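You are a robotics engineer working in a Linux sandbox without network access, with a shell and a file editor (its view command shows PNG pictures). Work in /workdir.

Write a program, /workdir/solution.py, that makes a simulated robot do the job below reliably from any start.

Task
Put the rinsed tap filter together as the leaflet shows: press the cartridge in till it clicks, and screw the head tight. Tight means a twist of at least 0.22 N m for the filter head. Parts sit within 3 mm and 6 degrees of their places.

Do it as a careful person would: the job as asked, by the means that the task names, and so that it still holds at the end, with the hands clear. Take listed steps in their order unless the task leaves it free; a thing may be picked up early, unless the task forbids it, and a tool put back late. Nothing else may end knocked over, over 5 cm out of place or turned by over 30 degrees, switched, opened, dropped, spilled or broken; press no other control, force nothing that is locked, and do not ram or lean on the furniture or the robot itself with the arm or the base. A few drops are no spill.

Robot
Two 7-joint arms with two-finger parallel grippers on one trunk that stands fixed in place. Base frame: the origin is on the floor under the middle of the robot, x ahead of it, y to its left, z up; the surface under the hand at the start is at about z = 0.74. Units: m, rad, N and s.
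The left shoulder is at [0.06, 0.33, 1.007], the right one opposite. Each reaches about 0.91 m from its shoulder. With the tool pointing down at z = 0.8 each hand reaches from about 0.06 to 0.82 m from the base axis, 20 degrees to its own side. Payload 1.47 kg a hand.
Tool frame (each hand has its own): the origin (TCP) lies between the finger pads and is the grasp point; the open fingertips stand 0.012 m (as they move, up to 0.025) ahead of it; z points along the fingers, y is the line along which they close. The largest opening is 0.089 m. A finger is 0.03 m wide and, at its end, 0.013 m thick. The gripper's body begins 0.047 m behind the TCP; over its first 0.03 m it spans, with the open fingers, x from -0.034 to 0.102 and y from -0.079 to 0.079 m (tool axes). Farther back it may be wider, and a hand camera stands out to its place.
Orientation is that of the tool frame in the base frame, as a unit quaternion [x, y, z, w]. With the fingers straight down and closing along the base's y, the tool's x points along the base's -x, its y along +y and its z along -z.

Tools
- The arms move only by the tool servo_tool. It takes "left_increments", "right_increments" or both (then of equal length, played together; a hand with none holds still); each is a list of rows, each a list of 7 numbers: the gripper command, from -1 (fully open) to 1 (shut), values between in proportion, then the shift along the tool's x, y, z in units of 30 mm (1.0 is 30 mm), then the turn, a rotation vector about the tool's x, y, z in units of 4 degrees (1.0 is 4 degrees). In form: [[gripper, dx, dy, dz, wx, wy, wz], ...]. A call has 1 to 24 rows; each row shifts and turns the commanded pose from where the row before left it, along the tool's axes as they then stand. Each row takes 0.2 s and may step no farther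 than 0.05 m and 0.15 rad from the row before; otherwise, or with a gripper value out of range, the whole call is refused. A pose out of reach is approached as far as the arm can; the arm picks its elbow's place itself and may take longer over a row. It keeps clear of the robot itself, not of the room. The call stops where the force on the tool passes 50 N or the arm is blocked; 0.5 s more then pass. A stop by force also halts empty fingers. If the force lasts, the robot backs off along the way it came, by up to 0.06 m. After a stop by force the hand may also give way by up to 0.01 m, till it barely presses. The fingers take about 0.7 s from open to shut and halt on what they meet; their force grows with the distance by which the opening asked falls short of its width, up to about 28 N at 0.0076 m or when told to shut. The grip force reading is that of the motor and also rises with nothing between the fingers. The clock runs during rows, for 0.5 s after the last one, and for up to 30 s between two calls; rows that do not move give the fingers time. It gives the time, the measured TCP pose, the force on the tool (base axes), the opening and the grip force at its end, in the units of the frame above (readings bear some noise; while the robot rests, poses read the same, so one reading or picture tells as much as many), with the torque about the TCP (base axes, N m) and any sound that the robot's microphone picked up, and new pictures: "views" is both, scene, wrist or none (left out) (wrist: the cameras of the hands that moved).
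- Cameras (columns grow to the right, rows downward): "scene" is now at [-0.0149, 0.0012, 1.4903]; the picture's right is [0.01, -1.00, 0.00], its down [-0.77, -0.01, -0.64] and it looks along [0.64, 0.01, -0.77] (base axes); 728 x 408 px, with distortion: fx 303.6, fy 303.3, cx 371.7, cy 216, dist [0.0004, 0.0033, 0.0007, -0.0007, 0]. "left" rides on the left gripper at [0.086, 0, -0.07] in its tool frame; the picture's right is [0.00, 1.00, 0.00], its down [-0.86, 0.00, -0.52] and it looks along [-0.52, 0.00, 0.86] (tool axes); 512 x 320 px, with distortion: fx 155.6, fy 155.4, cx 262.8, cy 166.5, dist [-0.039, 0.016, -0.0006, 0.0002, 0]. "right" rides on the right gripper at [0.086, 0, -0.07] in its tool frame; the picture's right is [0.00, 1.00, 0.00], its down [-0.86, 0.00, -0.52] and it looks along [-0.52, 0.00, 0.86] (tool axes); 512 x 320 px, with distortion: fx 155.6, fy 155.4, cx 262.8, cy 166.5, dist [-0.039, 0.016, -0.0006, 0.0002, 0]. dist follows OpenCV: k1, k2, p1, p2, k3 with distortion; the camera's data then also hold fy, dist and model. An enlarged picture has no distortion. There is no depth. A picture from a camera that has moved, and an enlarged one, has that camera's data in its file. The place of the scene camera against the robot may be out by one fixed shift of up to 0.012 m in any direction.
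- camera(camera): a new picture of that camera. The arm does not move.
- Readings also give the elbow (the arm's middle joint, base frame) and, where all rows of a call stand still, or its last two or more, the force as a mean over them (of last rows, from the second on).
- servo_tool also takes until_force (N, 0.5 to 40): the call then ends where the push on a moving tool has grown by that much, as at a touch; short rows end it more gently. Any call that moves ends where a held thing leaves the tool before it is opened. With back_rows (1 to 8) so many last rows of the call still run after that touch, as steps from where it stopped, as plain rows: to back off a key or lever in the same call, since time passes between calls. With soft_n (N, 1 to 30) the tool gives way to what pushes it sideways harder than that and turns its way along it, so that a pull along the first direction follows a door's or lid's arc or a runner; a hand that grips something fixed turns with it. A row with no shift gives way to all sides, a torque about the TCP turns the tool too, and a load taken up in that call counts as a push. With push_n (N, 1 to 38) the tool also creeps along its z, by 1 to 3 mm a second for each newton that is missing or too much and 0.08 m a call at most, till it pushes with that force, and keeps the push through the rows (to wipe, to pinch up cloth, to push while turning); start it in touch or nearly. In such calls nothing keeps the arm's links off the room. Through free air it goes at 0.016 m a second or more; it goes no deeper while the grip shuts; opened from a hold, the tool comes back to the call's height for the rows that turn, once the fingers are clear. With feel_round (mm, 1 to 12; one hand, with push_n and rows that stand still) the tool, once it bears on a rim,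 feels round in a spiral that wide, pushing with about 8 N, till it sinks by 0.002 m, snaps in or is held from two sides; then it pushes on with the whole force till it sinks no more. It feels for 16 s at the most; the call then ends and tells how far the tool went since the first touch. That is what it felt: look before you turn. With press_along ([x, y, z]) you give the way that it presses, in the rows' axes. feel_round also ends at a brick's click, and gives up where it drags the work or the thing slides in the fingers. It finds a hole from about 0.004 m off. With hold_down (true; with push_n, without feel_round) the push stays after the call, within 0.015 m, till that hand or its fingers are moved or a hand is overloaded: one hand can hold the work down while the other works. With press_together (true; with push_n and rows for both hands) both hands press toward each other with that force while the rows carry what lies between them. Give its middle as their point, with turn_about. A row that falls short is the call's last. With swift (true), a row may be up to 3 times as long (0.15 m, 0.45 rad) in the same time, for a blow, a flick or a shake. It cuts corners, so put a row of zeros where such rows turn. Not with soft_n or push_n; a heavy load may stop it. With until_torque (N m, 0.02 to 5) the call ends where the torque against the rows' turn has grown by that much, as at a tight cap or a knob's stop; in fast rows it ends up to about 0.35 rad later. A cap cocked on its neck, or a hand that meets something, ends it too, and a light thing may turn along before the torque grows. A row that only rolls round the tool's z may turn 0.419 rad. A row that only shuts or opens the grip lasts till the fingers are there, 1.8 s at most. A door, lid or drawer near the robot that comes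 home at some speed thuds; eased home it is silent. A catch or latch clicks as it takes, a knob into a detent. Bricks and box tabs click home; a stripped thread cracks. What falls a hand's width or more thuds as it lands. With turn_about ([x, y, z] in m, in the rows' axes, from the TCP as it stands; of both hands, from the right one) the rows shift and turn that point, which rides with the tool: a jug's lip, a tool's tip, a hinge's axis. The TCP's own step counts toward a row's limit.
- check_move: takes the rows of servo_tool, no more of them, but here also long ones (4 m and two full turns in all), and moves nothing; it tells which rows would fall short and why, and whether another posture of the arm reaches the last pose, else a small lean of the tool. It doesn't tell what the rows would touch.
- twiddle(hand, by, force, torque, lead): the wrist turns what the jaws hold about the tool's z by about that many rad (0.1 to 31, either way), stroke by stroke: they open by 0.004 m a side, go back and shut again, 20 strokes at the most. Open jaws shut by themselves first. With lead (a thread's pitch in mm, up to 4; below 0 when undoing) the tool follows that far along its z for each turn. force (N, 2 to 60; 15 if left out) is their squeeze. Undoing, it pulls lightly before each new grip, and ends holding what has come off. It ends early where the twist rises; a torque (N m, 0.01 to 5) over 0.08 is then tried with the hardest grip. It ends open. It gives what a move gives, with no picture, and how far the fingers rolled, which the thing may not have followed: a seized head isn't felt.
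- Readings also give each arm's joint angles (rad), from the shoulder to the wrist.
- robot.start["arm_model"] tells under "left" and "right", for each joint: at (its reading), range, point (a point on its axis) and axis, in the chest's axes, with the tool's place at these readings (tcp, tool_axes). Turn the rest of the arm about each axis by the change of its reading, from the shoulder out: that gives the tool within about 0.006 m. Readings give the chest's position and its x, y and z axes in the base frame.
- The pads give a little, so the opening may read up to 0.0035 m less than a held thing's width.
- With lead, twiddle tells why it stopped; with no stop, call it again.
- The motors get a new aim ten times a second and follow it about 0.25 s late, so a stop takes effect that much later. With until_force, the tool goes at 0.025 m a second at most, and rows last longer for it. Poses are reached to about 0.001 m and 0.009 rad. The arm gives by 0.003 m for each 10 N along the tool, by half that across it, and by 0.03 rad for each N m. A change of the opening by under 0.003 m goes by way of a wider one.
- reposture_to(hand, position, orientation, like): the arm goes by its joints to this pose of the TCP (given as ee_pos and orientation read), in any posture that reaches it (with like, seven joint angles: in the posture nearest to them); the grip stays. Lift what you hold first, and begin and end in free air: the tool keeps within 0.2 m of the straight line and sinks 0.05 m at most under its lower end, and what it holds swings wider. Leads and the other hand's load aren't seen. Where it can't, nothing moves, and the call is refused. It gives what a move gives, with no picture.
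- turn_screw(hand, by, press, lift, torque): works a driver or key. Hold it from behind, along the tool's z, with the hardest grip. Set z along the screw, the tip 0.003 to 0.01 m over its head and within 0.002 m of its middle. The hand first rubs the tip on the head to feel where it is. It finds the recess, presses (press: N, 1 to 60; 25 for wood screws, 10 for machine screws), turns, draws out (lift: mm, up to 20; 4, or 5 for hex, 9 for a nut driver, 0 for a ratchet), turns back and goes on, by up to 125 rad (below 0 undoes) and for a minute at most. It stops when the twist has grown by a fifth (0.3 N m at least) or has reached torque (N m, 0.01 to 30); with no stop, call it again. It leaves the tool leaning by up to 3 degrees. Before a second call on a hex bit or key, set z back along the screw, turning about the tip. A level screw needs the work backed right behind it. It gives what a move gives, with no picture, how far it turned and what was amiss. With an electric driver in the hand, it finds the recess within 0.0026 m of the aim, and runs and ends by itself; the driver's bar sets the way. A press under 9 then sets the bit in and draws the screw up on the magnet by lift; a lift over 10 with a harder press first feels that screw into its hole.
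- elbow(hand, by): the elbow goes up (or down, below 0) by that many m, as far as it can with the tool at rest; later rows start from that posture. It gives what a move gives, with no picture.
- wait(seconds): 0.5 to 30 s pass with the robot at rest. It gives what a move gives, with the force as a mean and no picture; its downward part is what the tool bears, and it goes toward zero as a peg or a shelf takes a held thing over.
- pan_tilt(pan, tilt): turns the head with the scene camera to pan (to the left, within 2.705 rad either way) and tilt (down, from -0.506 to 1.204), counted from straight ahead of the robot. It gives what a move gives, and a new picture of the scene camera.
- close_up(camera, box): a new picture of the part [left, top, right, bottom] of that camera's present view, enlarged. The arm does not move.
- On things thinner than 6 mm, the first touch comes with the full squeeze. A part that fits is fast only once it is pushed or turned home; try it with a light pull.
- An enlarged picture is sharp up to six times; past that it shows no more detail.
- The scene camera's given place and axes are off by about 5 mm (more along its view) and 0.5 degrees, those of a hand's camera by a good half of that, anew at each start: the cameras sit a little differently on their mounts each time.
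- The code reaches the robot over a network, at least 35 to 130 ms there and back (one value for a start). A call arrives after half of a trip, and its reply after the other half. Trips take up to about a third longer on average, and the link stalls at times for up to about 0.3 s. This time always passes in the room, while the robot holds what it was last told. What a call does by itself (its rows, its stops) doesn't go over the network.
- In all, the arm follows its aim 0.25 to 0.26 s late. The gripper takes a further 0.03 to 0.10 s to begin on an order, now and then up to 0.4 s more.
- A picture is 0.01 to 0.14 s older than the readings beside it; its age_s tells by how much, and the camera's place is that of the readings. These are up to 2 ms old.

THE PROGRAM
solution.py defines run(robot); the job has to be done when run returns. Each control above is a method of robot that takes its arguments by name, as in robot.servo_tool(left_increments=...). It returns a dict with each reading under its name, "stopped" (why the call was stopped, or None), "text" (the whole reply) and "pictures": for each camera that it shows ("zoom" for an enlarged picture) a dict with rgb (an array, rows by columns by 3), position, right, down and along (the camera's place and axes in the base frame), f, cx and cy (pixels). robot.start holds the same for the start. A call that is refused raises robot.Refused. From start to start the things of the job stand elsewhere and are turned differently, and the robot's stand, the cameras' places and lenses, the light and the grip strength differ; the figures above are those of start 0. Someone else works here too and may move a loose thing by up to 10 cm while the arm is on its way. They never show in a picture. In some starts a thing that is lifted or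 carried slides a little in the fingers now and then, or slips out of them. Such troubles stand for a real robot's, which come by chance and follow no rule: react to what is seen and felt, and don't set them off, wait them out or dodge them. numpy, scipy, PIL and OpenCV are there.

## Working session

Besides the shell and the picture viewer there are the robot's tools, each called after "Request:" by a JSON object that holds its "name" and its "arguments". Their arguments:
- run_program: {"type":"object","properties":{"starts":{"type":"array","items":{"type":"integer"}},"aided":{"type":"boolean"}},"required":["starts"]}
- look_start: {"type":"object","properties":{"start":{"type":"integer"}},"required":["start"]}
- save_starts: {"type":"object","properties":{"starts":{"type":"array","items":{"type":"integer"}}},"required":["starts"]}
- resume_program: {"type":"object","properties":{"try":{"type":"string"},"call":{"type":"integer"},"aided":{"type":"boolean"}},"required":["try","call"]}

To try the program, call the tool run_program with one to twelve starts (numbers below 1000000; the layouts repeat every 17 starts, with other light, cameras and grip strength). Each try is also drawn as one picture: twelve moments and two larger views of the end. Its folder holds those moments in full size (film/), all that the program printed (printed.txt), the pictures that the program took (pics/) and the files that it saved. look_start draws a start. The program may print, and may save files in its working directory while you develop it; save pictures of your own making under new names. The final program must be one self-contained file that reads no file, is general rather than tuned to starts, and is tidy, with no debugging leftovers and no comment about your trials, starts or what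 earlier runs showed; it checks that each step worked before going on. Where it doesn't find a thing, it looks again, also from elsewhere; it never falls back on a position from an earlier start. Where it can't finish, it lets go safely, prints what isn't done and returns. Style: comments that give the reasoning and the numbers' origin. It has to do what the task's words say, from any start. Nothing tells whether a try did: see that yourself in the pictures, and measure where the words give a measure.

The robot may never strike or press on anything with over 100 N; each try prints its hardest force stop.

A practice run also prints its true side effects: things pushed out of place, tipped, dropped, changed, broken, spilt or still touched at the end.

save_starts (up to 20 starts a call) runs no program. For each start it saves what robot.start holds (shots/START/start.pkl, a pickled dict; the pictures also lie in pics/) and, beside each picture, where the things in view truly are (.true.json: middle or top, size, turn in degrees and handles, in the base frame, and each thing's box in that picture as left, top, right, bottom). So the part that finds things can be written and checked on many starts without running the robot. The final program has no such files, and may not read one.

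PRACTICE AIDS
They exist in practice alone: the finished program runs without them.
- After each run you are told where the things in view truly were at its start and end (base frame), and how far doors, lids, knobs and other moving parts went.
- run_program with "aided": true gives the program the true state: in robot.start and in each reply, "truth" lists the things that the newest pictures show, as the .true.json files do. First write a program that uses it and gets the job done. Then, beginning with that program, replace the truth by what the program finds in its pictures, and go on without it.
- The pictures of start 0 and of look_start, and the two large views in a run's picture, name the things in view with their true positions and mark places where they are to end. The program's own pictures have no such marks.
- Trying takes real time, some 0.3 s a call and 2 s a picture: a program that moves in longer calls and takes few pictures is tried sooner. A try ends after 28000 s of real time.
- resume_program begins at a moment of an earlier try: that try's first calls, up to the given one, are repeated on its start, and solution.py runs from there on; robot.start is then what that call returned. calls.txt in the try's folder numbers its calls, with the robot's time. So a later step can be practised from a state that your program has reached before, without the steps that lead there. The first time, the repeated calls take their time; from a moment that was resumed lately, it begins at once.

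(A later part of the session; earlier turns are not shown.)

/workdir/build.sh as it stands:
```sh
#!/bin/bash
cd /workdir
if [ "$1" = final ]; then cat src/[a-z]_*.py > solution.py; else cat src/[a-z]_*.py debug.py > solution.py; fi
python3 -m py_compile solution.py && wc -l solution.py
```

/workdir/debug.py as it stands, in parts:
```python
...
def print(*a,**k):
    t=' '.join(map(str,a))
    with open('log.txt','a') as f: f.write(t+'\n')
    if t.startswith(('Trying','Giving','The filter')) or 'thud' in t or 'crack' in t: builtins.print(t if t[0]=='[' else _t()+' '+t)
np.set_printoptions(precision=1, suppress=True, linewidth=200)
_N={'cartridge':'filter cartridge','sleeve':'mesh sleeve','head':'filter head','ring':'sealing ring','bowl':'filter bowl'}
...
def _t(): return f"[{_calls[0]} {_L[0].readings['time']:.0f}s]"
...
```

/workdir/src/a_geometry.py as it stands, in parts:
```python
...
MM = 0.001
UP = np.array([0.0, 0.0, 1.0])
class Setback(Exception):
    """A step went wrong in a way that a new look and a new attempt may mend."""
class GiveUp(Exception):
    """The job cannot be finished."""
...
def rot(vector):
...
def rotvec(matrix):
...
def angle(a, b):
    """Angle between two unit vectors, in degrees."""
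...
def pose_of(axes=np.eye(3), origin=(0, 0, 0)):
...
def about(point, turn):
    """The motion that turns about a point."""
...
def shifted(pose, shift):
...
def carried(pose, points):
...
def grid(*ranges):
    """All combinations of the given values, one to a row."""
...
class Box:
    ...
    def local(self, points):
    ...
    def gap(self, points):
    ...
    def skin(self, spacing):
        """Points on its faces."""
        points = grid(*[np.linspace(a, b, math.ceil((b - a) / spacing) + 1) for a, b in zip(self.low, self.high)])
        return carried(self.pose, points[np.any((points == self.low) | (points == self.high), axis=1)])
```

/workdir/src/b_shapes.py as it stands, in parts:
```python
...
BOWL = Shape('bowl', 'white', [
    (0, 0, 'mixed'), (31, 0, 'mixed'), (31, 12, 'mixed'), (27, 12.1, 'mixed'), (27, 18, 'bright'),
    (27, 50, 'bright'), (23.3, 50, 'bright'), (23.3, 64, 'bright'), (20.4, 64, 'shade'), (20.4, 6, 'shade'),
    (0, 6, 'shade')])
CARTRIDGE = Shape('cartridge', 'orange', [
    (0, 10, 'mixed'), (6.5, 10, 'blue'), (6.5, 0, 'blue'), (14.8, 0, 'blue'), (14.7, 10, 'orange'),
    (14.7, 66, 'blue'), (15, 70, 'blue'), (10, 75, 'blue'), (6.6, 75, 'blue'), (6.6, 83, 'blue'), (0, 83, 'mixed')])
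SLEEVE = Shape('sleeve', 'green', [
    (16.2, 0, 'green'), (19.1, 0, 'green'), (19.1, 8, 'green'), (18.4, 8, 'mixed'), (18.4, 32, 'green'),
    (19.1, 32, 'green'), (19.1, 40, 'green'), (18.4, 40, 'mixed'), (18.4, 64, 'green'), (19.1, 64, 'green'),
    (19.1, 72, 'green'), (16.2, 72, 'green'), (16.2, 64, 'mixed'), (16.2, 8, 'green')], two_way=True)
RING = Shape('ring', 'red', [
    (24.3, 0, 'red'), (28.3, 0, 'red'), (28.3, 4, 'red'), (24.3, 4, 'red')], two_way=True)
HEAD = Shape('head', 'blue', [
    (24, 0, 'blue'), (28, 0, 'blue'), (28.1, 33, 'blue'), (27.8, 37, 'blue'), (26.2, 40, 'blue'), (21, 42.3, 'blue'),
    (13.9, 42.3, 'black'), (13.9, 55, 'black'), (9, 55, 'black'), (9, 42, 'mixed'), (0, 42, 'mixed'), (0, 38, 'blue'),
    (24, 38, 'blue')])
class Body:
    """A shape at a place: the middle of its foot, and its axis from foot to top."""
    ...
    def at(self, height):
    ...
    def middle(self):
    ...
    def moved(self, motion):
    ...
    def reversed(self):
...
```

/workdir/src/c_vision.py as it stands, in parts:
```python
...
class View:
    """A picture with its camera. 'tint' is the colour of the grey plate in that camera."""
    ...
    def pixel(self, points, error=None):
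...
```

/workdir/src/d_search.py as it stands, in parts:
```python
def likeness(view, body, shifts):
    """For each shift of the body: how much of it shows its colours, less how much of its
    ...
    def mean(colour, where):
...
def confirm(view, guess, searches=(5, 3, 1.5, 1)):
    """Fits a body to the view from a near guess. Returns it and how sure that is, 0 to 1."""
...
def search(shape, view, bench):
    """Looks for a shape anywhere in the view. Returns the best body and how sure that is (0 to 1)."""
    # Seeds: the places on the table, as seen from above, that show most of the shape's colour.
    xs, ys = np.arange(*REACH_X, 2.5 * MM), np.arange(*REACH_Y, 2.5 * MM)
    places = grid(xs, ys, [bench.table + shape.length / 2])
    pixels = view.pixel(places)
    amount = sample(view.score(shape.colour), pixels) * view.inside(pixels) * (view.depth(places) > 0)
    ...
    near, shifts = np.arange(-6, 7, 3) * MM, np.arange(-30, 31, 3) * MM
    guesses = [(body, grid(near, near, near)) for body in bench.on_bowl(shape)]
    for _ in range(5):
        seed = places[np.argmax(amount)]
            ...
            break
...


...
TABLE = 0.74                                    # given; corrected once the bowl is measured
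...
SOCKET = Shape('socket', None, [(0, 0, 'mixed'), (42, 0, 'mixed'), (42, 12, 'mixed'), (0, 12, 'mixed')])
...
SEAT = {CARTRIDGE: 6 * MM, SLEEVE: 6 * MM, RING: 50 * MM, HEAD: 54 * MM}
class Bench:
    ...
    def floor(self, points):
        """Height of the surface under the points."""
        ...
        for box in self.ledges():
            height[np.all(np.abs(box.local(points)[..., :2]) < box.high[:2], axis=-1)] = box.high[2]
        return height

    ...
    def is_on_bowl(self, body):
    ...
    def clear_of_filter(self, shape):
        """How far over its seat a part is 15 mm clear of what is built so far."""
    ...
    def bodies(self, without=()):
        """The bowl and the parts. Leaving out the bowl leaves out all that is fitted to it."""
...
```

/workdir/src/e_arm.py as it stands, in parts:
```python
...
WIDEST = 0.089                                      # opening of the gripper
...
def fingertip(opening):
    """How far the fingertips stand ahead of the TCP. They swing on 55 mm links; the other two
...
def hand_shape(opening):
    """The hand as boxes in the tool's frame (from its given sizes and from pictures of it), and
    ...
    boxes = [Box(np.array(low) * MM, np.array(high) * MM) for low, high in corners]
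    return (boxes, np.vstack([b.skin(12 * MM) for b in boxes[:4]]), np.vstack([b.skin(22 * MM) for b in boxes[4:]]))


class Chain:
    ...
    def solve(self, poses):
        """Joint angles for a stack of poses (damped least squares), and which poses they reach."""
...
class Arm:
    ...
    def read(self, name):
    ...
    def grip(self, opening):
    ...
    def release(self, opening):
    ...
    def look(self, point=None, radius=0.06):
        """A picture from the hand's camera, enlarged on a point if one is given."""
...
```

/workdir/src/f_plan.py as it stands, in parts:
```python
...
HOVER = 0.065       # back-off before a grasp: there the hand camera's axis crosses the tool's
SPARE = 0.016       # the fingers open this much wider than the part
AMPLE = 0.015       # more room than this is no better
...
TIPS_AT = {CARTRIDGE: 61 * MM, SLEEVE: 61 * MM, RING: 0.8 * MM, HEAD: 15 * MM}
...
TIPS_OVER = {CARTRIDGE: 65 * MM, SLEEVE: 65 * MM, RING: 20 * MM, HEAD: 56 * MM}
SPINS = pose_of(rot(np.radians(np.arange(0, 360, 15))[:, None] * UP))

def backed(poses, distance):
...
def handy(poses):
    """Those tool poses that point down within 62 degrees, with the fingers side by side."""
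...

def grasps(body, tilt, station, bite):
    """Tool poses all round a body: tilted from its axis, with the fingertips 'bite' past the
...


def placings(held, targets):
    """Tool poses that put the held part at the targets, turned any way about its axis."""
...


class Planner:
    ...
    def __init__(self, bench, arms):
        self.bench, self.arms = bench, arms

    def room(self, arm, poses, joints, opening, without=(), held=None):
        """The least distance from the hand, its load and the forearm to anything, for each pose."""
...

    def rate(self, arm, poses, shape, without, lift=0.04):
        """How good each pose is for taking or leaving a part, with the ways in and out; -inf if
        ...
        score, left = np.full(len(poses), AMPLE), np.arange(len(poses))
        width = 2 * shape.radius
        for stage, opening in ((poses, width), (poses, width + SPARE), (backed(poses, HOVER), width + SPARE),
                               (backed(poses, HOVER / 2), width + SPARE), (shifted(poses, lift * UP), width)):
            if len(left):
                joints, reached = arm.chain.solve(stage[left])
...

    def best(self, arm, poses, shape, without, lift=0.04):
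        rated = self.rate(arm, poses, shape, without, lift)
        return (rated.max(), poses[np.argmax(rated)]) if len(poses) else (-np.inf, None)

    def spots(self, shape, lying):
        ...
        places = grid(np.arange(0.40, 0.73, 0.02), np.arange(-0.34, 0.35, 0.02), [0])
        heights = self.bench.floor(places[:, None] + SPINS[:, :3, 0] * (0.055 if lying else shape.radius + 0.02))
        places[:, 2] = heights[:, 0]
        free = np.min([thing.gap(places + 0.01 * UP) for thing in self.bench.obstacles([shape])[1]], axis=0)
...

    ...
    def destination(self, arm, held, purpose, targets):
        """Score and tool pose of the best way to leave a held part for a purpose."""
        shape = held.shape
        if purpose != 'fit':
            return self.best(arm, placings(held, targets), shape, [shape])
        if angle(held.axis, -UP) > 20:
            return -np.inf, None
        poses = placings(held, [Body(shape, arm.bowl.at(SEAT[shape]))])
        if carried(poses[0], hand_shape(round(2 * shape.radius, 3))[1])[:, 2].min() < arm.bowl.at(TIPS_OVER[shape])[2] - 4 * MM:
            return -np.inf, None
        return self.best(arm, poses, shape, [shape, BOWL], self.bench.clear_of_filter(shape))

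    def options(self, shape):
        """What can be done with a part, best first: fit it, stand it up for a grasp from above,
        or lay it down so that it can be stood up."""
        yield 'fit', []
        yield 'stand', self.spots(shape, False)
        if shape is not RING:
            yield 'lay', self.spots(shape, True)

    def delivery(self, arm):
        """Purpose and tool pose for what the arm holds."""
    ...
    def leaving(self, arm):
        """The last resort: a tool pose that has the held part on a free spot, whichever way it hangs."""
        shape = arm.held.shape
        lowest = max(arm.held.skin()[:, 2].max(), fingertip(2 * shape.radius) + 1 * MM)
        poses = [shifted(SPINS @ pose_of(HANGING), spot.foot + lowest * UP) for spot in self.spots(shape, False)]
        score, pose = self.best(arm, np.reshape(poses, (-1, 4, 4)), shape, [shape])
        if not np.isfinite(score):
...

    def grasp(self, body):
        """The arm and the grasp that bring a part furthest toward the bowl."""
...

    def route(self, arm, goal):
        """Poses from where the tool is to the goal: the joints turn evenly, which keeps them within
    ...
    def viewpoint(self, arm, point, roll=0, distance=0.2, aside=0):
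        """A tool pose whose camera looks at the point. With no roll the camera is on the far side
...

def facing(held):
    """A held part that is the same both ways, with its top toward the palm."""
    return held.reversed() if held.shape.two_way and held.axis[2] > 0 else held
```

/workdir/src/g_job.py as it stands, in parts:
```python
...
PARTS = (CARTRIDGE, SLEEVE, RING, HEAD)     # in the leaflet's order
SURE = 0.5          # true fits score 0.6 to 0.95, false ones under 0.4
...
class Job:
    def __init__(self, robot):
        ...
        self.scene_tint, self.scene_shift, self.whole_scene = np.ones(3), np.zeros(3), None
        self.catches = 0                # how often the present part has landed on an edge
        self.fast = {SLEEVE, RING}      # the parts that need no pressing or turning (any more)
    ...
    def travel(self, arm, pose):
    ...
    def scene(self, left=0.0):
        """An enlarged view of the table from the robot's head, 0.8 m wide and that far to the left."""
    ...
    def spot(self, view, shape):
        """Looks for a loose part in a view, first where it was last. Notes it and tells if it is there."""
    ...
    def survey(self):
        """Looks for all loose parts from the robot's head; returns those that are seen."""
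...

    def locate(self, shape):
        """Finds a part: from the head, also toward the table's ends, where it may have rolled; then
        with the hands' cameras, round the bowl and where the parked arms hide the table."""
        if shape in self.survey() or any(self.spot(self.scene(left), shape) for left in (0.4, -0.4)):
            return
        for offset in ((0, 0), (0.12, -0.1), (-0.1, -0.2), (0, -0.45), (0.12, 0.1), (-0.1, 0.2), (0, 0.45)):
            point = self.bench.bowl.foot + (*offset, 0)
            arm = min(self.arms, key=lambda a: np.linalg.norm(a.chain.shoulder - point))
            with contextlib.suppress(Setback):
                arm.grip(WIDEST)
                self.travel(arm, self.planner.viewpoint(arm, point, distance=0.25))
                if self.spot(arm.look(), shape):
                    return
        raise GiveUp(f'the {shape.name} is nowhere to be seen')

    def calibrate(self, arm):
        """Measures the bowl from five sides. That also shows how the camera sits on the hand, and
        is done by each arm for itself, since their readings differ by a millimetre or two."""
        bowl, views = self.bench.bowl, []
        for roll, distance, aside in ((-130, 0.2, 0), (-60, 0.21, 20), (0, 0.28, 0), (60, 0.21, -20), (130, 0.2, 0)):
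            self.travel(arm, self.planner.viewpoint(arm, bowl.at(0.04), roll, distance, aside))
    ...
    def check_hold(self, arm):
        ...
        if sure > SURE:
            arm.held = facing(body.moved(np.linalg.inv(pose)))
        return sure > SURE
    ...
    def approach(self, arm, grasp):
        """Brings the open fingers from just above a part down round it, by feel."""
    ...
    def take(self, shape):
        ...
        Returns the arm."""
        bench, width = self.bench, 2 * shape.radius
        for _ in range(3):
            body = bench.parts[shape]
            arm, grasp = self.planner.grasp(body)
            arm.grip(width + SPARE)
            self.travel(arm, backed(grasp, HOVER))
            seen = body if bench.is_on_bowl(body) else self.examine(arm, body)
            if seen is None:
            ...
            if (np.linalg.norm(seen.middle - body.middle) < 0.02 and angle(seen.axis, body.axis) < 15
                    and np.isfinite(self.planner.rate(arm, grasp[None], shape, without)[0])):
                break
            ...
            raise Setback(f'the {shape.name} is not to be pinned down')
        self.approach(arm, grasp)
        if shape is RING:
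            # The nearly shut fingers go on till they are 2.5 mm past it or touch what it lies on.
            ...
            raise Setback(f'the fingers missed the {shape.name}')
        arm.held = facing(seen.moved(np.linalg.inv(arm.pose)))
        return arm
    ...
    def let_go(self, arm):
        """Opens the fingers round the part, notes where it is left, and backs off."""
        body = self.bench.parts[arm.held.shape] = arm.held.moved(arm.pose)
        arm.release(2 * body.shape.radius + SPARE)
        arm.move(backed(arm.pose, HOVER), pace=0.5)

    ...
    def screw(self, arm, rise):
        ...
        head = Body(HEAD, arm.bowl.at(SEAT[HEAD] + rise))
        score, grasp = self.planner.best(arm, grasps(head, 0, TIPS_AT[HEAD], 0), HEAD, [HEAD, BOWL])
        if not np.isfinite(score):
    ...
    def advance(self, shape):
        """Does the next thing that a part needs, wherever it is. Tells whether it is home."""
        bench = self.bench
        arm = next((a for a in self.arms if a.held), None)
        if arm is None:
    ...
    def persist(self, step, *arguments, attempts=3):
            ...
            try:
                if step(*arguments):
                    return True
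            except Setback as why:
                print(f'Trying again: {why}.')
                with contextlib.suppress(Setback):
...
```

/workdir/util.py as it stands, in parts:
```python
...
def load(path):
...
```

Request:
{"name": "resume_program", "arguments": {"try": "036_start115", "call": 94, "aided": true}}

```text
start 115: the program ran to its end; ended at 200 s after 9 calls; force stops 0; side effects: filter board is still touched; picture: runs/037_start115/film.png
truly, at the start (base frame, m): mesh sleeve middle [0.495, 0.23, 0.759], turned 178.0 degrees; sealing ring middle [0.51, -0.13, 0.76], turned -90.0 degrees; filter cartridge middle [0.642, -0.043, 0.791], turned -84.0 degrees; filter head middle [0.448, 0.039, 0.778], turned 31.0 degrees; filter bowl middle [0.555, -0.01, 0.782], turned -90.0 degrees; steel plate middle [0.555, -0.01, 0.751], turned -90.0 degrees
truly, at the end (base frame, m): mesh sleeve middle [0.502, 0.197, 0.765], turned 132.0 degrees; sealing ring middle [0.51, -0.13, 0.76], turned -90.0 degrees; filter cartridge middle [0.555, -0.013, 0.798], turned -84.0 degrees; filter head middle [0.448, 0.039, 0.778], turned 31.0 degrees; filter bowl middle [0.555, -0.01, 0.782], turned -90.0 degrees; steel plate middle [0.555, -0.01, 0.751], turned -90.0 degrees; tap filter leaflet middle [0.893, -0.008, 0.873], turned -93.0 degrees
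open 0.054 axes
 [[ 38.4  92.3  -2.9]
 [ 73.9 -28.9  60.9]
 [ 55.3 -25.5 -79.3]] low [526.3 165.3 749.8] [552.2 129.4 774.3] part gap 7.509968206871422 22.740119226612354 moment [-1.  2.  0.]
[-18.4  -0.4   6.5] [71.1 -0.3 70.3]
the fingers met something on their way down
```

```bash
cd /workdir && cat > off.py <<'E'
exec(open('/workdir/dev.py').read())
import io,zlib
np.set_printoptions(precision=1,suppress=True,linewidth=160)
_SH={x.name:x for x in (BOWL,CARTRIDGE,SLEEVE,RING,HEAD,SOCKET)}
def state(run,call=10**6):
    S=pickle.load(open(f'/workdir/runs/{run}/states.pkl','rb')); key=max(k for k in S if k<=call)
    class U(pickle.Unpickler):
        def persistent_load(s,k): return None if k in('robot','big') else globals()[k[1:]] if k[0]=='#' else _SH[k]
    return U(io.BytesIO(zlib.decompress(S[key]))).load()
E
cat > /tmp/t.py <<'E'
exec(open('/workdir/off.py').read())
for run in ('036_start114','036_start117'):
    job=state(run); b=job.bench.parts[RING]; print(b.middle*1000,b.axis*100,job.bench.is_on_bowl(b))
    without=[RING,BOWL] if job.bench.is_on_bowl(b) else [RING]
    for arm in job.arms:
      for e in (b,b.reversed()):
        P=grasps(e,0,TIPS_AT[RING],0)
        if len(P):
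            j,r=arm.chain.solve(P); print(arm.side,len(P),r.astype(int),(job.planner.room(arm,P,j,0.0566,without)*1000).round(),(job.planner.room(arm,P,j,0.0726,without)*1000).round())
E
python3 /tmp/t.py; grep "spot ring" runs/036_start11[47]/log.txt | tail -n 40 | awk -F: '!s[$1]++ || 1' | grep -e "\[268" -e "\[204"; python3 mont.py /tmp/m.png 2 1 $(ls runs/036_start114/pics/*zoom.png | tail -1) $(ls runs/036_start117/pics/*zoom.png | tail -1)
```

```text
[571.1 -23.7 755.4] [ 2.6 13.6 99. ] False
right 24 [1 1 1 1 1 1 1 1 0 0 0 0 1 1 1 1 1 1 1 1 1 1 1 1] [-17.  -9. -17. -21. -31. -30. -31. -19.  -9.  -5.  -4.  -2.  -2.  -6. -17. -21. -31. -30. -31. -19.  -9. -14. -10. -12.] [-17.  -9. -17. -23. -25. -26. -25. -19.  -9.  -5.  -4.  -2.  -2.  -6. -17. -23. -25. -26. -25. -19.  -9. -14. -10. -12.]
left 24 [1 1 1 1 0 0 0 0 1 1 1 1 1 1 1 1 1 1 1 1 1 1 1 1] [-17.  -9. -17. -21. -31. -30. -31. -19.  -9.  -5.  -4.  -2.  -2.  -6. -17. -21. -31. -30. -31. -19.  -9. -14. -10. -12.] [-17.  -9. -17. -23. -25. -26. -25. -19.  -9.  -5.  -4.  -2.  -2.  -6. -17. -23. -25. -26. -25. -19.  -9. -14. -10. -12.]
[ 588.8 -122.6  770.1] [-62.2 -26.2  73.8] False
right 6 [0 0 0 0 0 0] [-25. -28. -25. -25. -28. -25.] [-20. -23. -17. -20. -23. -17.]
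left 6 [1 1 1 1 1 1] [-25. -28. -25. -25. -28. -25.] [-20. -23. -17. -20. -23. -17.]
runs/036_start114/log.txt:[268 536s] spot ring True [-0.02, 0.67] ring mid[573.3 -23.6 753.5] tilt4.2  ERR[ 4.3 -0.6 -2.5] truetilt 171
runs/036_start117/log.txt:[204 356s] spot ring True [0.0, 0.74, 0.66, 0.67, 0.7] ring mid[ 610.4 -125.   754.4] tilt6.0  ERR[ 62.4 -13.  -64.6] truetilt 38
```

View /tmp/m.png

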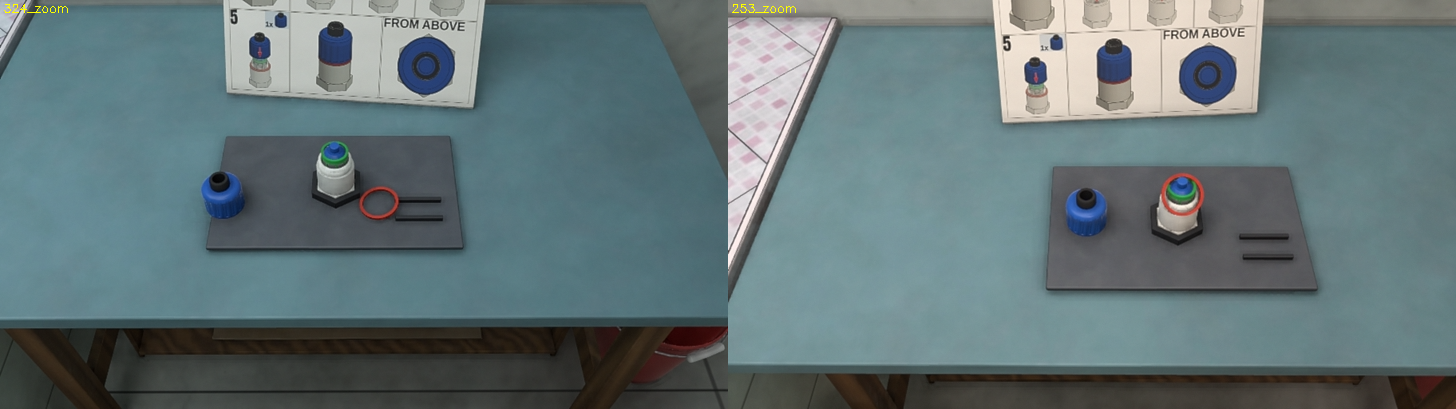

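```bash
cd /workdir && cat > ed.py <<'E'
def sub(p,*pairs):
    s=open(p).read()
    for a,b in zip(pairs[::2],pairs[1::2]):
        assert s.count(a)==1,(p,a,s.count(a)); s=s.replace(a,b)
    open(p,'w').write(s)
def between(p,a,b,new):
    s=open(p).read(); i=s.index(a); j=s.index(b,i) if b else len(s)
    open(p,'w').write(s[:i]+new+s[j:])
E
python3 - <<'E'
from ed import *
sub('src/a_geometry.py',
'''        """Points on its faces."""
        points = grid(*[np.linspace(a, b, math.ceil((b - a) / spacing) + 1) for a, b in zip(self.low, self.high)])
''','''        """Points on its faces; the spacing may differ from axis to axis."""
        counts = np.ceil((self.high - self.low) / spacing).astype(int) + 1
        points = grid(*map(np.linspace, self.low, self.high, counts))
''')
sub('src/e_arm.py',
'''    return (boxes, np.vstack([b.skin(12 * MM) for b in boxes[:4]]), np.vstack([b.skin(22 * MM) for b in boxes[4:]]))
''','''    fine = np.array([15.1, 13.1, 4.1]) * MM     # close enough along a finger that no edge slips between
    return boxes, np.vstack([b.skin(fine) for b in boxes[:4]]), np.vstack([b.skin(22 * MM) for b in boxes[4:]])
''')
sub('src/d_search.py',
'''    guesses = [(body, grid(near, near, near)) for body in bench.on_bowl(shape)]
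''','''    perched = bench.on_bowl(shape)
    if shape is RING:       # it may hang askew round the sleeve
        perched += [perched[1].moved(about(perched[1].middle, rot(tilt * rot(way * UP)[:, 0]))).shifted(0.01 * tilt * UP)
                    for tilt, way in np.radians(grid([20, 40], range(0, 360, 45)))]
    guesses = [(body, grid(near, near, near)) for body in perched]
''')
p='src/f_plan.py'
between(p,'def grasps(','def placings','''def grasps(body, tilt, station, bite, roll=0, aside=0):
    """Tool poses all round a body: tilted from its axis (degrees), with the fingertips 'bite' past
    the point that is 'station' over the foot and 'aside' of the axis."""
    axes = rot([0, math.pi + math.radians(tilt), 0]) @ rot(math.radians(roll) * UP)
    tips = pose_of(axes, (0, aside, station) + bite * axes[:, 2])
    width = width_of(Body(body.shape, (0, 0, 0)).moved(np.linalg.inv(tips)))
    return handy(backed(body.frame @ SPINS @ tips, fingertip(width)))


def grasp_kinds(shape, purpose):
    """The arguments of grasps() that may serve a purpose. A part that is hemmed in is shifted by
    its ends or, if it is the ring, by one side."""
    bites = np.array([10, 6, 3]) * MM
    if shape is RING:
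        asides = np.array([-1, 1]) * (RING.radius - RING_SIDE / 2) if purpose == 'shift' else [0]
        return grid([0], [TIPS_AT[RING], 2.5 * MM], [0], [0], asides)
    if purpose == 'fit':
        return grid([0], [TIPS_AT[shape]], [0])
    if purpose == 'shift':
        return grid([-90, 90], [shape.length / 2], bites, [90])
    stations = np.array((0.35, 0.45) if shape is HEAD else (0.5, 0.65)) * shape.length
    return grid(range(-165, 181, 15) if purpose == 'lay' else range(-60, 61, 15), stations, bites)


def in_hand(body, pose):
    """A part in the frame of a tool pose; if it is the same both ways, with its top toward the palm."""
    held = body.moved(np.linalg.inv(pose))
    return held.reversed() if held.shape.two_way and held.axis[2] > 0 else held


def width_of(held):
    """How wide a held part is between the fingers."""
    if abs(held.axis[1]) > 0.7:
        return held.shape.length
    return RING_SIDE if abs(held.middle[1]) > 0.015 else 2 * held.shape.radius


''')
between(p,'\n\ndef facing(held)',None,'')
sub(p,
"SPINS = pose_of(","RING_SIDE = 8 * MM  # one side of the ring, between flat pads: its 4 mm and its bow\nSPINS = pose_of(",
"        self.bench, self.arms = bench, arms\n","        self.bench, self.arms = bench, arms\n        self.failed = []        # the grasps that have been tried in vain since the last good one\n",
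"    def rate(self, arm, poses, shape, without, lift=0.04):","    def rate(self, arm, poses, width, without, lift=0.04):",
'''        width = 2 * shape.radius
        for stage, opening in ((poses, width), (poses, width + SPARE), (backed(poses, HOVER), width + SPARE),
                               (backed(poses, HOVER / 2), width + SPARE), (shifted(poses, lift * UP), width)):
''','''        wide = min(width + SPARE, WIDEST)
        for stage, opening in ((poses, width), (poses, wide), (backed(poses, HOVER), wide),
                               (backed(poses, HOVER / 2), wide), (shifted(poses, lift * UP), width)):
''',
'''    def best(self, arm, poses, shape, without, lift=0.04):
        rated = self.rate(arm, poses, shape, without, lift)
''','''    def best(self, arm, poses, width, without, lift=0.04, costs=0):
        rated = self.rate(arm, poses, width, without, lift) - costs
''',
'''        shape = held.shape
        if purpose != 'fit':
            return self.best(arm, placings(held, targets), shape, [shape])
        if angle(held.axis, -UP) > 20:
            return -np.inf, None
        poses = placings(held, [Body(shape, arm.bowl.at(SEAT[shape]))])
        if carried(poses[0], hand_shape(round(2 * shape.radius, 3))[1])[:, 2].min() < arm.bowl.at(TIPS_OVER[shape])[2] - 4 * MM:
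            return -np.inf, None
        return self.best(arm, poses, shape, [shape, BOWL], self.bench.clear_of_filter(shape))
''','''        shape, width = held.shape, width_of(held)
        if purpose != 'fit':
            poses = placings(held, targets)
            way = np.linalg.norm(poses[:, :3, 3] - self.bench.parts[shape].middle, axis=1)
            return self.best(arm, poses, width, [shape], costs=0.02 * way)      # 0.1 m is worth 2 mm of room
        if angle(held.axis, -UP) > 20 or width != 2 * shape.radius:
            return -np.inf, None
        poses = placings(held, [Body(shape, arm.bowl.at(SEAT[shape]))])
        if carried(poses[0], hand_shape(round(width, 3))[1])[:, 2].min() < arm.bowl.at(TIPS_OVER[shape] - 4 * MM)[2]:
            return -np.inf, None
        return self.best(arm, poses, width, [shape, BOWL], self.bench.clear_of_filter(shape))
''',
'''        or lay it down so that it can be stood up."""
        yield 'fit', []
        yield 'stand', self.spots(shape, False)
        if shape is not RING:
            yield 'lay', self.spots(shape, True)
''','''        lay it down so that it can be stood up, or at least shift it to where there is room."""
        yield 'fit', []
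        spots = self.spots(shape, False)
        yield 'stand', spots
        if shape is not RING:
            spots = self.spots(shape, True)
            yield 'lay', spots
        yield 'shift', spots
''',
'''        shape = arm.held.shape
        lowest = max(arm.held.skin()[:, 2].max(), fingertip(2 * shape.radius) + 1 * MM)
''','''        shape = arm.held.shape
        lowest = max(arm.held.skin()[:, 2].max(), fingertip(arm.opening) + 1 * MM)
''',
"np.reshape(poses, (-1, 4, 4)), shape, [shape])","np.reshape(poses, (-1, 4, 4)), arm.opening, [shape])")
between(p,'    def grasp(self, body):','    def route(','''    def is_new(self, pose):
        """Whether a grasp differs from each one that has failed by 25 mm or 25 degrees."""
        steps = [np.linalg.inv(pose) @ failed for failed in self.failed]
        return all(np.linalg.norm(s[:3, 3]) > 0.025 or np.linalg.norm(rotvec(s[:3, :3])) > 0.44 for s in steps)

    def grasp(self, body):
        """The arm and the grasp that bring a part furthest toward the bowl."""
        shape, on_bowl = body.shape, self.bench.is_on_bowl(body)
        without = [shape, BOWL] if on_bowl else [shape]
        for purpose, targets in self.options(shape):
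            choices = [(pose, tuple(kind)) for kind in grasp_kinds(shape, 'fit' if on_bowl else purpose)
                       for end in [body, body.reversed()][:1 + shape.two_way]
                       for pose in grasps(end, *kind) if self.is_new(pose)]
            if not choices or (purpose != 'fit' and not targets):
                continue
            poses, found = np.array([pose for pose, _ in choices]), []
            for arm in self.arms:
                # A deep bite holds better. Of each kind of grasp only the best goes on.
                rated = self.rate(arm, poses, width_of(in_hand(body, poses[0])), without)
                rated += [0.7 * kind[2] - (shape is RING) * 4 * kind[1] for _, kind in choices]
                found += {choices[i][1]: (rated[i], arm, poses[i]) for i in np.argsort(rated) if np.isfinite(rated[i])}.values()
            best = (-np.inf, None, None)
            for score, arm, pose in sorted(found, key=lambda f: -f[0]):
                if score + AMPLE - 5 * MM > best[0]:    # else no destination could make up for it
                    score += self.destination(arm, in_hand(body, pose), purpose, targets)[0]
                    best = max(best, (score, arm, pose), key=lambda b: b[0])
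            if np.isfinite(best[0]):
                return best[1:]
        self.failed = []
        raise Setback(f'there is no way to take the {shape.name} where it is')

''')
p='src/g_job.py'
sub(p,
"        self.catches = 0                # how","        self.setbacks = 0               # how many there have been in a row\n        self.catches = 0                # how",
"arm.held = facing(body.moved(np.linalg.inv(pose)))","arm.held = in_hand(body, pose)",
"arm.held = facing(seen.moved(np.linalg.inv(arm.pose)))","arm.held, self.planner.failed = in_hand(seen, arm.pose), []",
"        bench, width = self.bench, 2 * shape.radius\n","        bench = self.bench\n",
"            arm.grip(width + SPARE)\n            self.travel(arm, backed(grasp, HOVER))\n            seen","            width = width_of(in_hand(body, grasp))\n            arm.grip(width + SPARE)\n            self.travel(arm, backed(grasp, HOVER))\n            seen",
"self.planner.rate(arm, grasp[None], shape, without)","self.planner.rate(arm, grasp[None], width, without)",
"        self.approach(arm, grasp)\n        if shape is RING:","        self.planner.failed.append(grasp)      # till it proves good\n        self.approach(arm, grasp)\n        if shape is RING:",
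'''        body = self.bench.parts[arm.held.shape] = arm.held.moved(arm.pose)
        arm.release(2 * body.shape.radius + SPARE)
''','''        self.bench.parts[arm.held.shape] = arm.held.moved(arm.pose)
        arm.release(arm.opening + SPARE)
''',
"grasps(head, 0, TIPS_AT[HEAD], 0), HEAD, [HEAD, BOWL])","grasps(head, 0, TIPS_AT[HEAD], 0), 2 * HEAD.radius, [HEAD, BOWL])",
'''                if step(*arguments):
                    return True
            except Setback as why:
''','''                done, self.setbacks = step(*arguments), 0
                if done:
                    return True
            except Setback as why:
                self.setbacks += 1
''')
between(p,'    def locate(self','    def calibrate','''    def locate(self, shape):
        """Finds a part from the head, also toward the table's ends, where it may have rolled. If that
        fails, or has led to nothing twice, the hands' cameras look: at that place, round the bowl,
        and where the parked arms hide the table."""
        seen = shape in self.survey() or any(self.spot(self.scene(left), shape) for left in (0.4, -0.4))
        if seen and self.setbacks < 2:
            return
        offsets = (0, 0), (0.12, -0.1), (-0.1, -0.2), (0, -0.45), (0.12, 0.1), (-0.1, 0.2), (0, 0.45)
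        places = [(self.bench.parts[shape].middle, 0.11)] if seen else []
        for point, radius in places + [(self.bench.bowl.foot + (*offset, 0), 0.25) for offset in offsets]:
            arm = min(self.arms, key=lambda a: np.linalg.norm(a.chain.shoulder - point))
            with contextlib.suppress(Setback):
                arm.grip(WIDEST)
                self.travel(arm, self.planner.viewpoint(arm, point, 60 * (self.setbacks % 3 - 1), 0.25))
                if self.spot(arm.look(point, radius), shape):
                    return
        if not seen:
            raise GiveUp(f'the {shape.name} is nowhere to be seen')

''')
sub('debug.py',"    if t.startswith(('Trying','Giving','The filter')) or 'thud' in t or 'crack' in t: builtins.print(t if t[0]=='[' else _t()+' '+t)\n",
"""    if t.startswith('Trying'): _why.setdefault(t[14:-1],[]).append(_calls[0])
    if t.startswith(('Giving','The filter')): builtins.print(t[:90] if t[0]=='G' else 'OK','; '.join(f"{k.replace('the ','')[:28]} {v[0]}"+(f' x{len(v)}' if len(v)>1 else '') for k,v in _why.items()))
_why={}
""")
E
./build.sh; cat > /tmp/t.py <<'E'
exec(open('/workdir/off.py').read())
def show(job,b):
    job.planner.failed=[]; job.bench.parts[b.shape]=b; t=time.time()
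    try:
        arm,p=job.planner.grasp(b); h=in_hand(b,p); arm.held=h; d=job.planner.delivery(arm); arm.held=None
        print(b.shape.name,b.middle*1000,arm.side,'lean',round(angle(p[:3,2],-UP)),'w',width_of(h),d[0],d[1][:3,3]*1000,round(time.time()-t,1))
    except Setback as e: print(b.shape.name,b.middle*1000,e,round(time.time()-t,1))
for run,sh in (('036_start114',RING),('036_start115',SLEEVE),('036_start116',CARTRIDGE),('036_start120',CARTRIDGE),('036_start118',CARTRIDGE)):
    job=state(run); show(job,job.bench.parts[sh])
job=state('033_start112'); show(job,Body(SLEEVE,(0.331,0.668,0.759),(1,0,0))); show(job,Body(SLEEVE,(0.5,0.669,0.759),(1,0,0))); show(job,Body(CARTRIDGE,(0.5,0.673,0.755),(1,0,0)))
for s in (102,103,104,107,108,111,112):
    job=state(f'033_start{s}',45)
    for sh in PARTS: show(job,job.bench.parts[sh])
E
python3 /tmp/t.py
```

```text
1656 solution.py
ring [571.1 -23.7 755.4] right lean 8 w 0.008 stand [ 572.2 -101.   775.6] 2.5
sleeve [497.3 194.8 773.9] left lean 38 w 0.038200000000000005 stand [490.2 140.  806.3] 3.4
cartridge [763.4 -32.8 767. ] right lean 31 w 0.03 lay [616.  172.8 778.3] 3.7
cartridge [ 586.5 -113.   765.3] right lean 33 w 0.03 stand [ 546.5 -111.3  811.7] 3.4
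cartridge [ 879.  -140.3  766.8] there is no way to take the cartridge where it is 0.6
sleeve [367. 668. 759.] left lean 15 w 0.038200000000000005 lay [618.3 292.  799.2] 2.9
sleeve [536. 669. 759.] left lean 15 w 0.038200000000000005 lay [618.3 292.  799.2] 2.5
cartridge [541.5 673.  755. ] there is no way to take the cartridge where it is 0.9
cartridge [522.1 178.  756.6] left lean 26 w 0.03 stand [529.2 109.2 807.6] 2.6
sleeve [705.1 -72.9 758.3] right lean 16 w 0.038200000000000005 lay [ 425.1 -101.4  791.1] 4.1
ring [ 509.4 -181.7  761. ] right lean 6 w 0.056600000000000004 fit [556.1 -59.1 821. ] 1.0
head [ 644.1 -209.6  776.8] right lean 2 w 0.05620000000000001 fit [556.1 -59.1 839.3] 0.6Traceback (most recent call last):
  File "/tmp/t.py", line 13, in <module>
    for sh in PARTS: show(job,job.bench.parts[sh])
                              ~~~~~~~~~~~~~~~^^^^
KeyError: <__main__.Shape object at 0x7f84fca00f50>
```

```bash
cd /workdir && cat > /tmp/t2.py <<'E'
exec(open('/workdir/off.py').read())
job=state('033_start112'); B=job.bench; print(B.table,B.plate[:3,3]*1000,np.degrees(rotvec(B.plate[:3,:3])),B.rails.pose[:3,3]*1000)
print([s.middle*1000 for s in job.planner.spots(SLEEVE,True)])
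b=Body(CARTRIDGE,(0.5,0.673,0.755),(1,0,0)); arm=job.arms[1]
for k in grasp_kinds(CARTRIDGE,'shift')[[2,5]]:
    P=grasps(b,*k); j,r=arm.chain.solve(P); print(k,[round(angle(p[:3,2],-UP)*np.sign(p[1,2]+1e-9)) for p in P],r.astype(int),job.planner.room(arm,P,j,0.083,[CARTRIDGE])*1000,job.planner.room(arm,P,j,0.089,[CARTRIDGE])*1000)
E
python3 /tmp/t2.py; grep -c "spot.*False" runs/03[23]*/log.txt | grep -v :0; grep "spot.*False" runs/033_start10[34]/log.txt | cut -c1-170 | head
```

```text
0.7394869480719675 [554.2  89.7   0. ] [0. 0. 0.] [509.4 -30.7   0. ]
[array([620. , -20. , 778.6]), array([620. , 200. , 778.6]), array([440. ,  60. , 778.6]), array([560. , 240. , 778.6]), array([ 600. , -100. ,  778.6]), array([620. , 280. , 778.6])]
[-90.   0.   0.  90.] [-60, -45, -30, -15, 0, 15, 30, 45, 60] [0 0 1 1 1 1 1 1 1] [-77.6 -47.4 -26.4 -10.4  -2.6  -5.3   4.8  25.7   4.3] [-80.7 -45.2 -23.5 -11.5  -2.6   1.2  29.6  25.7   4.3]
[90.  0.  0. 90.] [0, 15, 30, 45, 60, -60, -45, -30, -15] [1 1 1 1 1 0 0 1 1] [ -2.6  -5.3   4.8 -25.2 -57.6 -74.2 -47.4 -26.4 -10.4] [ -2.6   1.2   9.8 -25.2 -57.6 -80.7 -44.6 -22.4 -11.5]
runs/032_start11/log.txt:3
runs/032_start12/log.txt:3
runs/032_start14/log.txt:4
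runs/032_start16/log.txt:3
runs/033_start103/log.txt:3
runs/033_start104/log.txt:3
runs/033_start108/log.txt:3
runs/033_start110/log.txt:7
runs/033_start112/log.txt:7
runs/033_start113/log.txt:3
runs/033_start103/log.txt:[5 8s] spot cartridge False [0.24, 0.2, 0.23, 0.23] None 
runs/033_start103/log.txt:[43 91s] spot cartridge False [0.24, 0.24, 0.23, 0.22] None 
runs/033_start103/log.txt:[44 91s] spot cartridge False [0.21, 0.24, 0.23, 0.16] None 
runs/033_start104/log.txt:[5 8s] spot cartridge False [0.2, 0.2, 0.23, 0.17] None 
runs/033_start104/log.txt:[42 88s] spot cartridge False [0.18, 0.23, 0.2, 0.2] None 
runs/033_start104/log.txt:[43 88s] spot cartridge False [0.28, 0.28, 0.19, 0.25] None 
```

```bash
cd /workdir && python3 - <<'E'
from ed import *
sub('src/d_search.py',
"            height[np.all(np.abs(box.local(points)[..., :2]) < box.high[:2], axis=-1)] = box.high[2]\n",
"            height[box.gap(points * (1, 1, 0) + TABLE / 2 * UP) < 0] = box.high[2]\n")
sub('src/f_plan.py',
"        heights = self.bench.floor(places[:, None] + SPINS[:, :3, 0] * (0.055 if lying else shape.radius + 0.02))\n",
"        disc = np.vstack([share * SPINS[:, :3, 0] for share in (0.5, 1)])\n        heights = self.bench.floor(places[:, None] + disc * (0.055 if lying else shape.radius + 0.02))\n")
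E
grep -h "spot.*False" runs/03[23]*/log.txt | grep "^\[5 " | cut -c1-100
cat > /tmp/t3.py <<'E'
exec(open('/workdir/off.py').read())
import json
from PIL import Image
def load(p):
    j=json.load(open(p[:-4]+'.json')); j['rgb']=np.array(Image.open(p).convert('RGB')); return j
rows=[]
for run in ('032_start11','032_start12','032_start14','033_start103','033_start104','033_start108','033_start110','033_start105'):
    job=state(run,39); v=View(load(f'runs/{run}/pics/006_zoom.png'),job.scene_tint); v.eye+=job.scene_shift
    b=state(run,55).bench.parts[CARTRIDGE]; px=v.pixel(b.middle).astype(int)
    sl=(slice(px[1]-40,px[1]+40),slice(px[0]-40,px[0]+40))
    c=np.log(v.rgb[px[1]-2:px[1]+3,px[0]-2:px[0]+3].reshape(-1,3).mean(0)+8)
    print(run,job.scene_tint*100,np.exp(c)-8,'warm %.2f cool %.2f'%(c[0]-c[1],c[2]-c[1]),'%.2f'%confirm(v,b)[1],'%.2f'%likeness(v,b,np.zeros((1,3)))[0])
    rows.append(np.vstack([v.rgb[sl].clip(0,255),np.repeat(v.score('orange')[sl][...,None]*255,3,2),np.repeat(v.score('blue')[sl][...,None]*255,3,2)]))
Image.fromarray(np.hstack(rows).astype(np.uint8)).resize((1280,480)).save('/tmp/m.png')
E
python3 /tmp/t3.py
```

```text
[5 8s] spot cartridge False [0.27, 0.2, 0.18, 0.19] None 
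[5 8s] spot cartridge False [0.28, 0.26, 0.2, 0.2] None 
[5 8s] spot cartridge False [0.26, 0.28, 0.21, 0.19] None 
[5 8s] spot cartridge False [0.24, 0.23, 0.23, 0.23] None 
[5 8s] spot cartridge False [0.24, 0.2, 0.23, 0.23] None 
[5 8s] spot cartridge False [0.2, 0.2, 0.23, 0.17] None 
[5 8s] spot cartridge False [0.19, 0.22, 0.2, 0.23] None 
[5 7s] spot cartridge False [0.27, 0.28, 0.22, 0.24] None 
[5 8s] spot cartridge False [0.26, 0.27, 0.19, 0.24] None 
032_start11 [ 99.3 100.  105.3] [135.9 115.8 106.4] warm 0.15 cool -0.08 0.86 0.81
032_start12 [ 97.4 100.  101.9] [171.7 121.9  74.7] warm 0.32 cool -0.45 0.84 0.80
032_start14 [ 88.1 100.  114.6] [157.2 111.6  68.6] warm 0.32 cool -0.44 0.79 0.81
033_start103 [ 95.9 100.   99.5] [130.9 103.5  80.1] warm 0.22 cool -0.24 0.87 0.70
033_start104 [ 94.7 100.  104.7] [268.9 206.8 136.1] warm 0.25 cool -0.40 0.73 0.75
033_start108 [ 91.1 100.  107.1] [134.6  97.7  60.8] warm 0.30 cool -0.43 0.86 0.77
033_start110 [ 97.3 100.  102.8] [179.7 133.8  87.2] warm 0.28 cool -0.40 0.86 0.75
033_start105 [ 97.6 100.  102.4] [152.3 112.8  73. ] warm 0.28 cool -0.40 0.85 0.76
```

View /tmp/m.png

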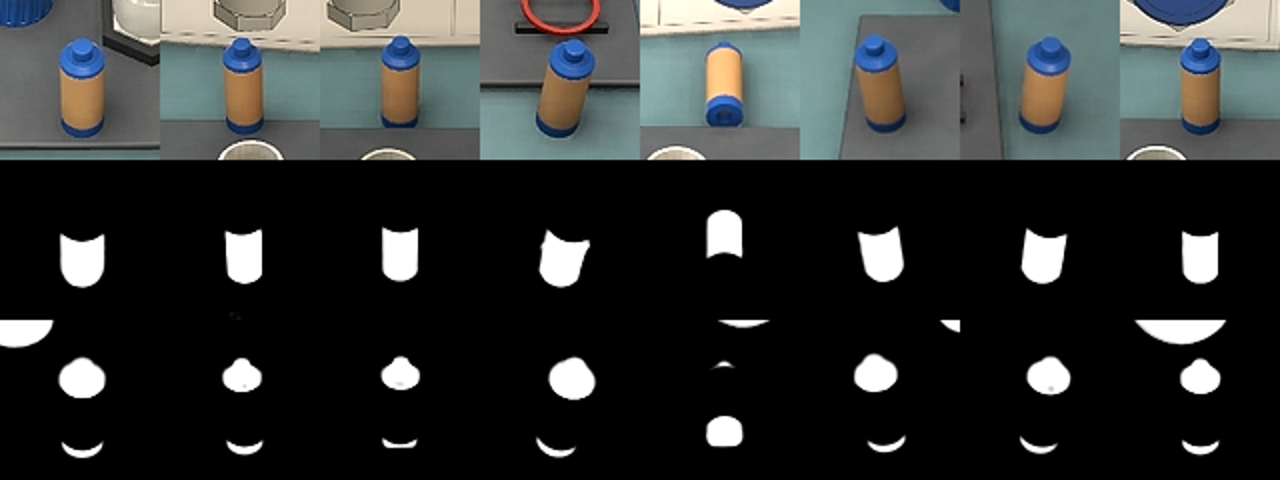

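```bash
cd /workdir && cat > t7.py <<'E'
exec(open('/workdir/off.py').read())
import json,sys
from PIL import Image
def load(p):
    j=json.load(open(p[:-4]+'.json')); j['rgb']=np.array(Image.open(p).convert('RGB')); return j
for d in sorted(glob.glob(sys.argv[1])):
    run=d[5:]; job=state(run,45); v=View(load(f'runs/{run}/pics/006_zoom.png'),job.scene_tint); v.eye+=job.scene_shift
    job.bench.parts={}; out=[]; t=time.time()
    for sh in PARTS:
        v.blockers=job.bench.bodies([sh]); b,s=search(sh,v,job.bench); out.append(round(float(s),2))
        if s>SURE: job.bench.parts[sh]=b
    print(run[4:],out,round(time.time()-t),end=' | ')
E
python3 t7.py 'runs/03[23]_*'; python3 /tmp/t.py 2>&1 | head -14
```

```text
start10 [0.88, 0.85, 0.66, 0.88] 9 | start11 [0.86, 0.7, 0.65, 0.91] 7 | start12 [0.83, 0.89, 0.58, 0.91] 7 | start13 [0.84, 0.91, 0.78, 0.86] 7 | start14 [0.79, 0.71, 0.63, 0.92] 7 | start15 [0.87, 0.86, 0.75, 0.93] 10 | start16 [0.87, 0.86, 0.59, 0.93] 8 | start9 [0.88, 0.79, 0.69, 0.88] 8 | start102 [0.78, 0.78, 0.79, 0.91] 9 | start103 [0.87, 0.83, 0.6, 0.81] 9 | start104 [0.74, 0.72, 0.7, 0.85] 9 | start105 [0.85, 0.59, 0.6, 0.85] 9 | start106 [0.86, 0.82, 0.82, 0.87] 8 | start107 [0.74, 0.9, 0.74, 0.92] 10 | start108 [0.86, 0.92, 0.71, 0.9] 10 | start109 [0.84, 0.79, 0.75, 0.9] 10 | start110 [0.86, 0.72, 0.72, 0.92] 9 | start111 [0.89, 0.84, 0.66, 0.81] 10 | start112 [0.88, 0.84, 0.71, 0.86] 10 | start113 [0.81, 0.75, 0.77, 0.88] 10 | ring [571.1 -23.7 755.4] right lean 8 w 0.008 stand [ 640.  -104.3  765.6] 2.9
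sleeve [497.3 194.8 773.9] left lean 38 w 0.038200000000000005 stand [547.2 127.2 796.3] 3.3
cartridge [763.4 -32.8 767. ] right lean 19 w 0.03 lay [ 481.9 -236.6  760.3] 3.7
cartridge [ 586.5 -113.   765.3] right lean 33 w 0.03 stand [ 563.4 -267.4  791.7] 5.3
cartridge [ 879.  -140.3  766.8] there is no way to take the cartridge where it is 1.0
sleeve [367. 668. 759.] left lean 15 w 0.038200000000000005 lay [476.9 350.4 780. ] 3.8
sleeve [536. 669. 759.] left lean 15 w 0.038200000000000005 lay [560.2 350.8 780. ] 2.6
cartridge [541.5 673.  755. ] there is no way to take the cartridge where it is 1.3
cartridge [522.1 178.  756.6] left lean 26 w 0.03 stand [566.5 171.3 787.6] 1.7
sleeve [705.1 -72.9 758.3] right lean 16 w 0.038200000000000005 lay [ 644.4 -333.8  771.6] 3.9
ring [ 509.4 -181.7  761. ] right lean 6 w 0.056600000000000004 fit [556.1 -59.1 821. ] 0.8
head [ 644.1 -209.6  776.8] right lean 2 w 0.05620000000000001 fit [556.1 -59.1 839.3] 0.5
Traceback (most recent call last):
  File "/tmp/t.py", line 13, in <module>
```

```bash
cd /workdir && cat > /tmp/t2.py <<'E'
exec(open('/workdir/off.py').read())
job=state('033_start112'); B=job.bench; pl=job.planner; pl.failed=[]
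b=Body(CARTRIDGE,(0.5,0.673,0.755),(1,0,0)); arm=job.arms[1]; B.parts[CARTRIDGE]=b
k=grasp_kinds(CARTRIDGE,'shift')[2]
P=grasps(b,*k); print(pl.rate(arm,P,0.083,[CARTRIDGE])*1000)
for st in (backed(P,HOVER),backed(P,HOVER/2),shifted(P,0.04*UP)):
    j,r=arm.chain.solve(st); print(r.astype(int),pl.room(arm,st,j,0.089,[CARTRIDGE])*1000)
print(B.bodies([CARTRIDGE]), B.fitted)
print(pl.destination(arm,in_hand(b,P[-2]),'shift',pl.spots(CARTRIDGE,True)))
E
python3 /tmp/t2.py
```

```text
[-inf -inf -inf -inf -inf -inf  2.3 10.3 -2.4]
[0 0 1 1 1 1 1 1 1] [-112.4  -78.9  -56.   -19.3   28.7   66.7   94.7   71.7   36.8]
[0 0 1 1 1 1 1 1 1] [-84.2 -55.9 -39.8 -10.9  28.7  58.3  66.6  48.7  20.6]
[0 0 1 1 1 1 1 1 1] [-56.1 -33.  -23.5  -2.5  28.7  49.9  75.8  65.7  44.3]
[<__main__.Body object at 0x7f9edc61c830>, <__main__.Body object at 0x7f9edc605950>, <__main__.Body object at 0x7f9ef57b7bb0>, <__main__.Body object at 0x7f9edcf65ba0>] [<__main__.Shape object at 0x7f9edc604f50>]
(np.float64(-0.0044382411944991155), array([[ 1. , -0.3, -0. ,  0.5],
       [-0.3, -1. , -0. , -0.2],
       [-0. ,  0. , -1. ,  0.8],
       [ 0. ,  0. ,  0. ,  1. ]]))
```

```bash
cd /workdir && cat > drop.sh <<'E'
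#!/bin/bash
./build.sh; echo "DROPS=${1:-1}" >> solution.py; cat drops.py >> solution.py
E
chmod +x drop.sh; ./drop.sh
```

```text
1657 solution.py
```

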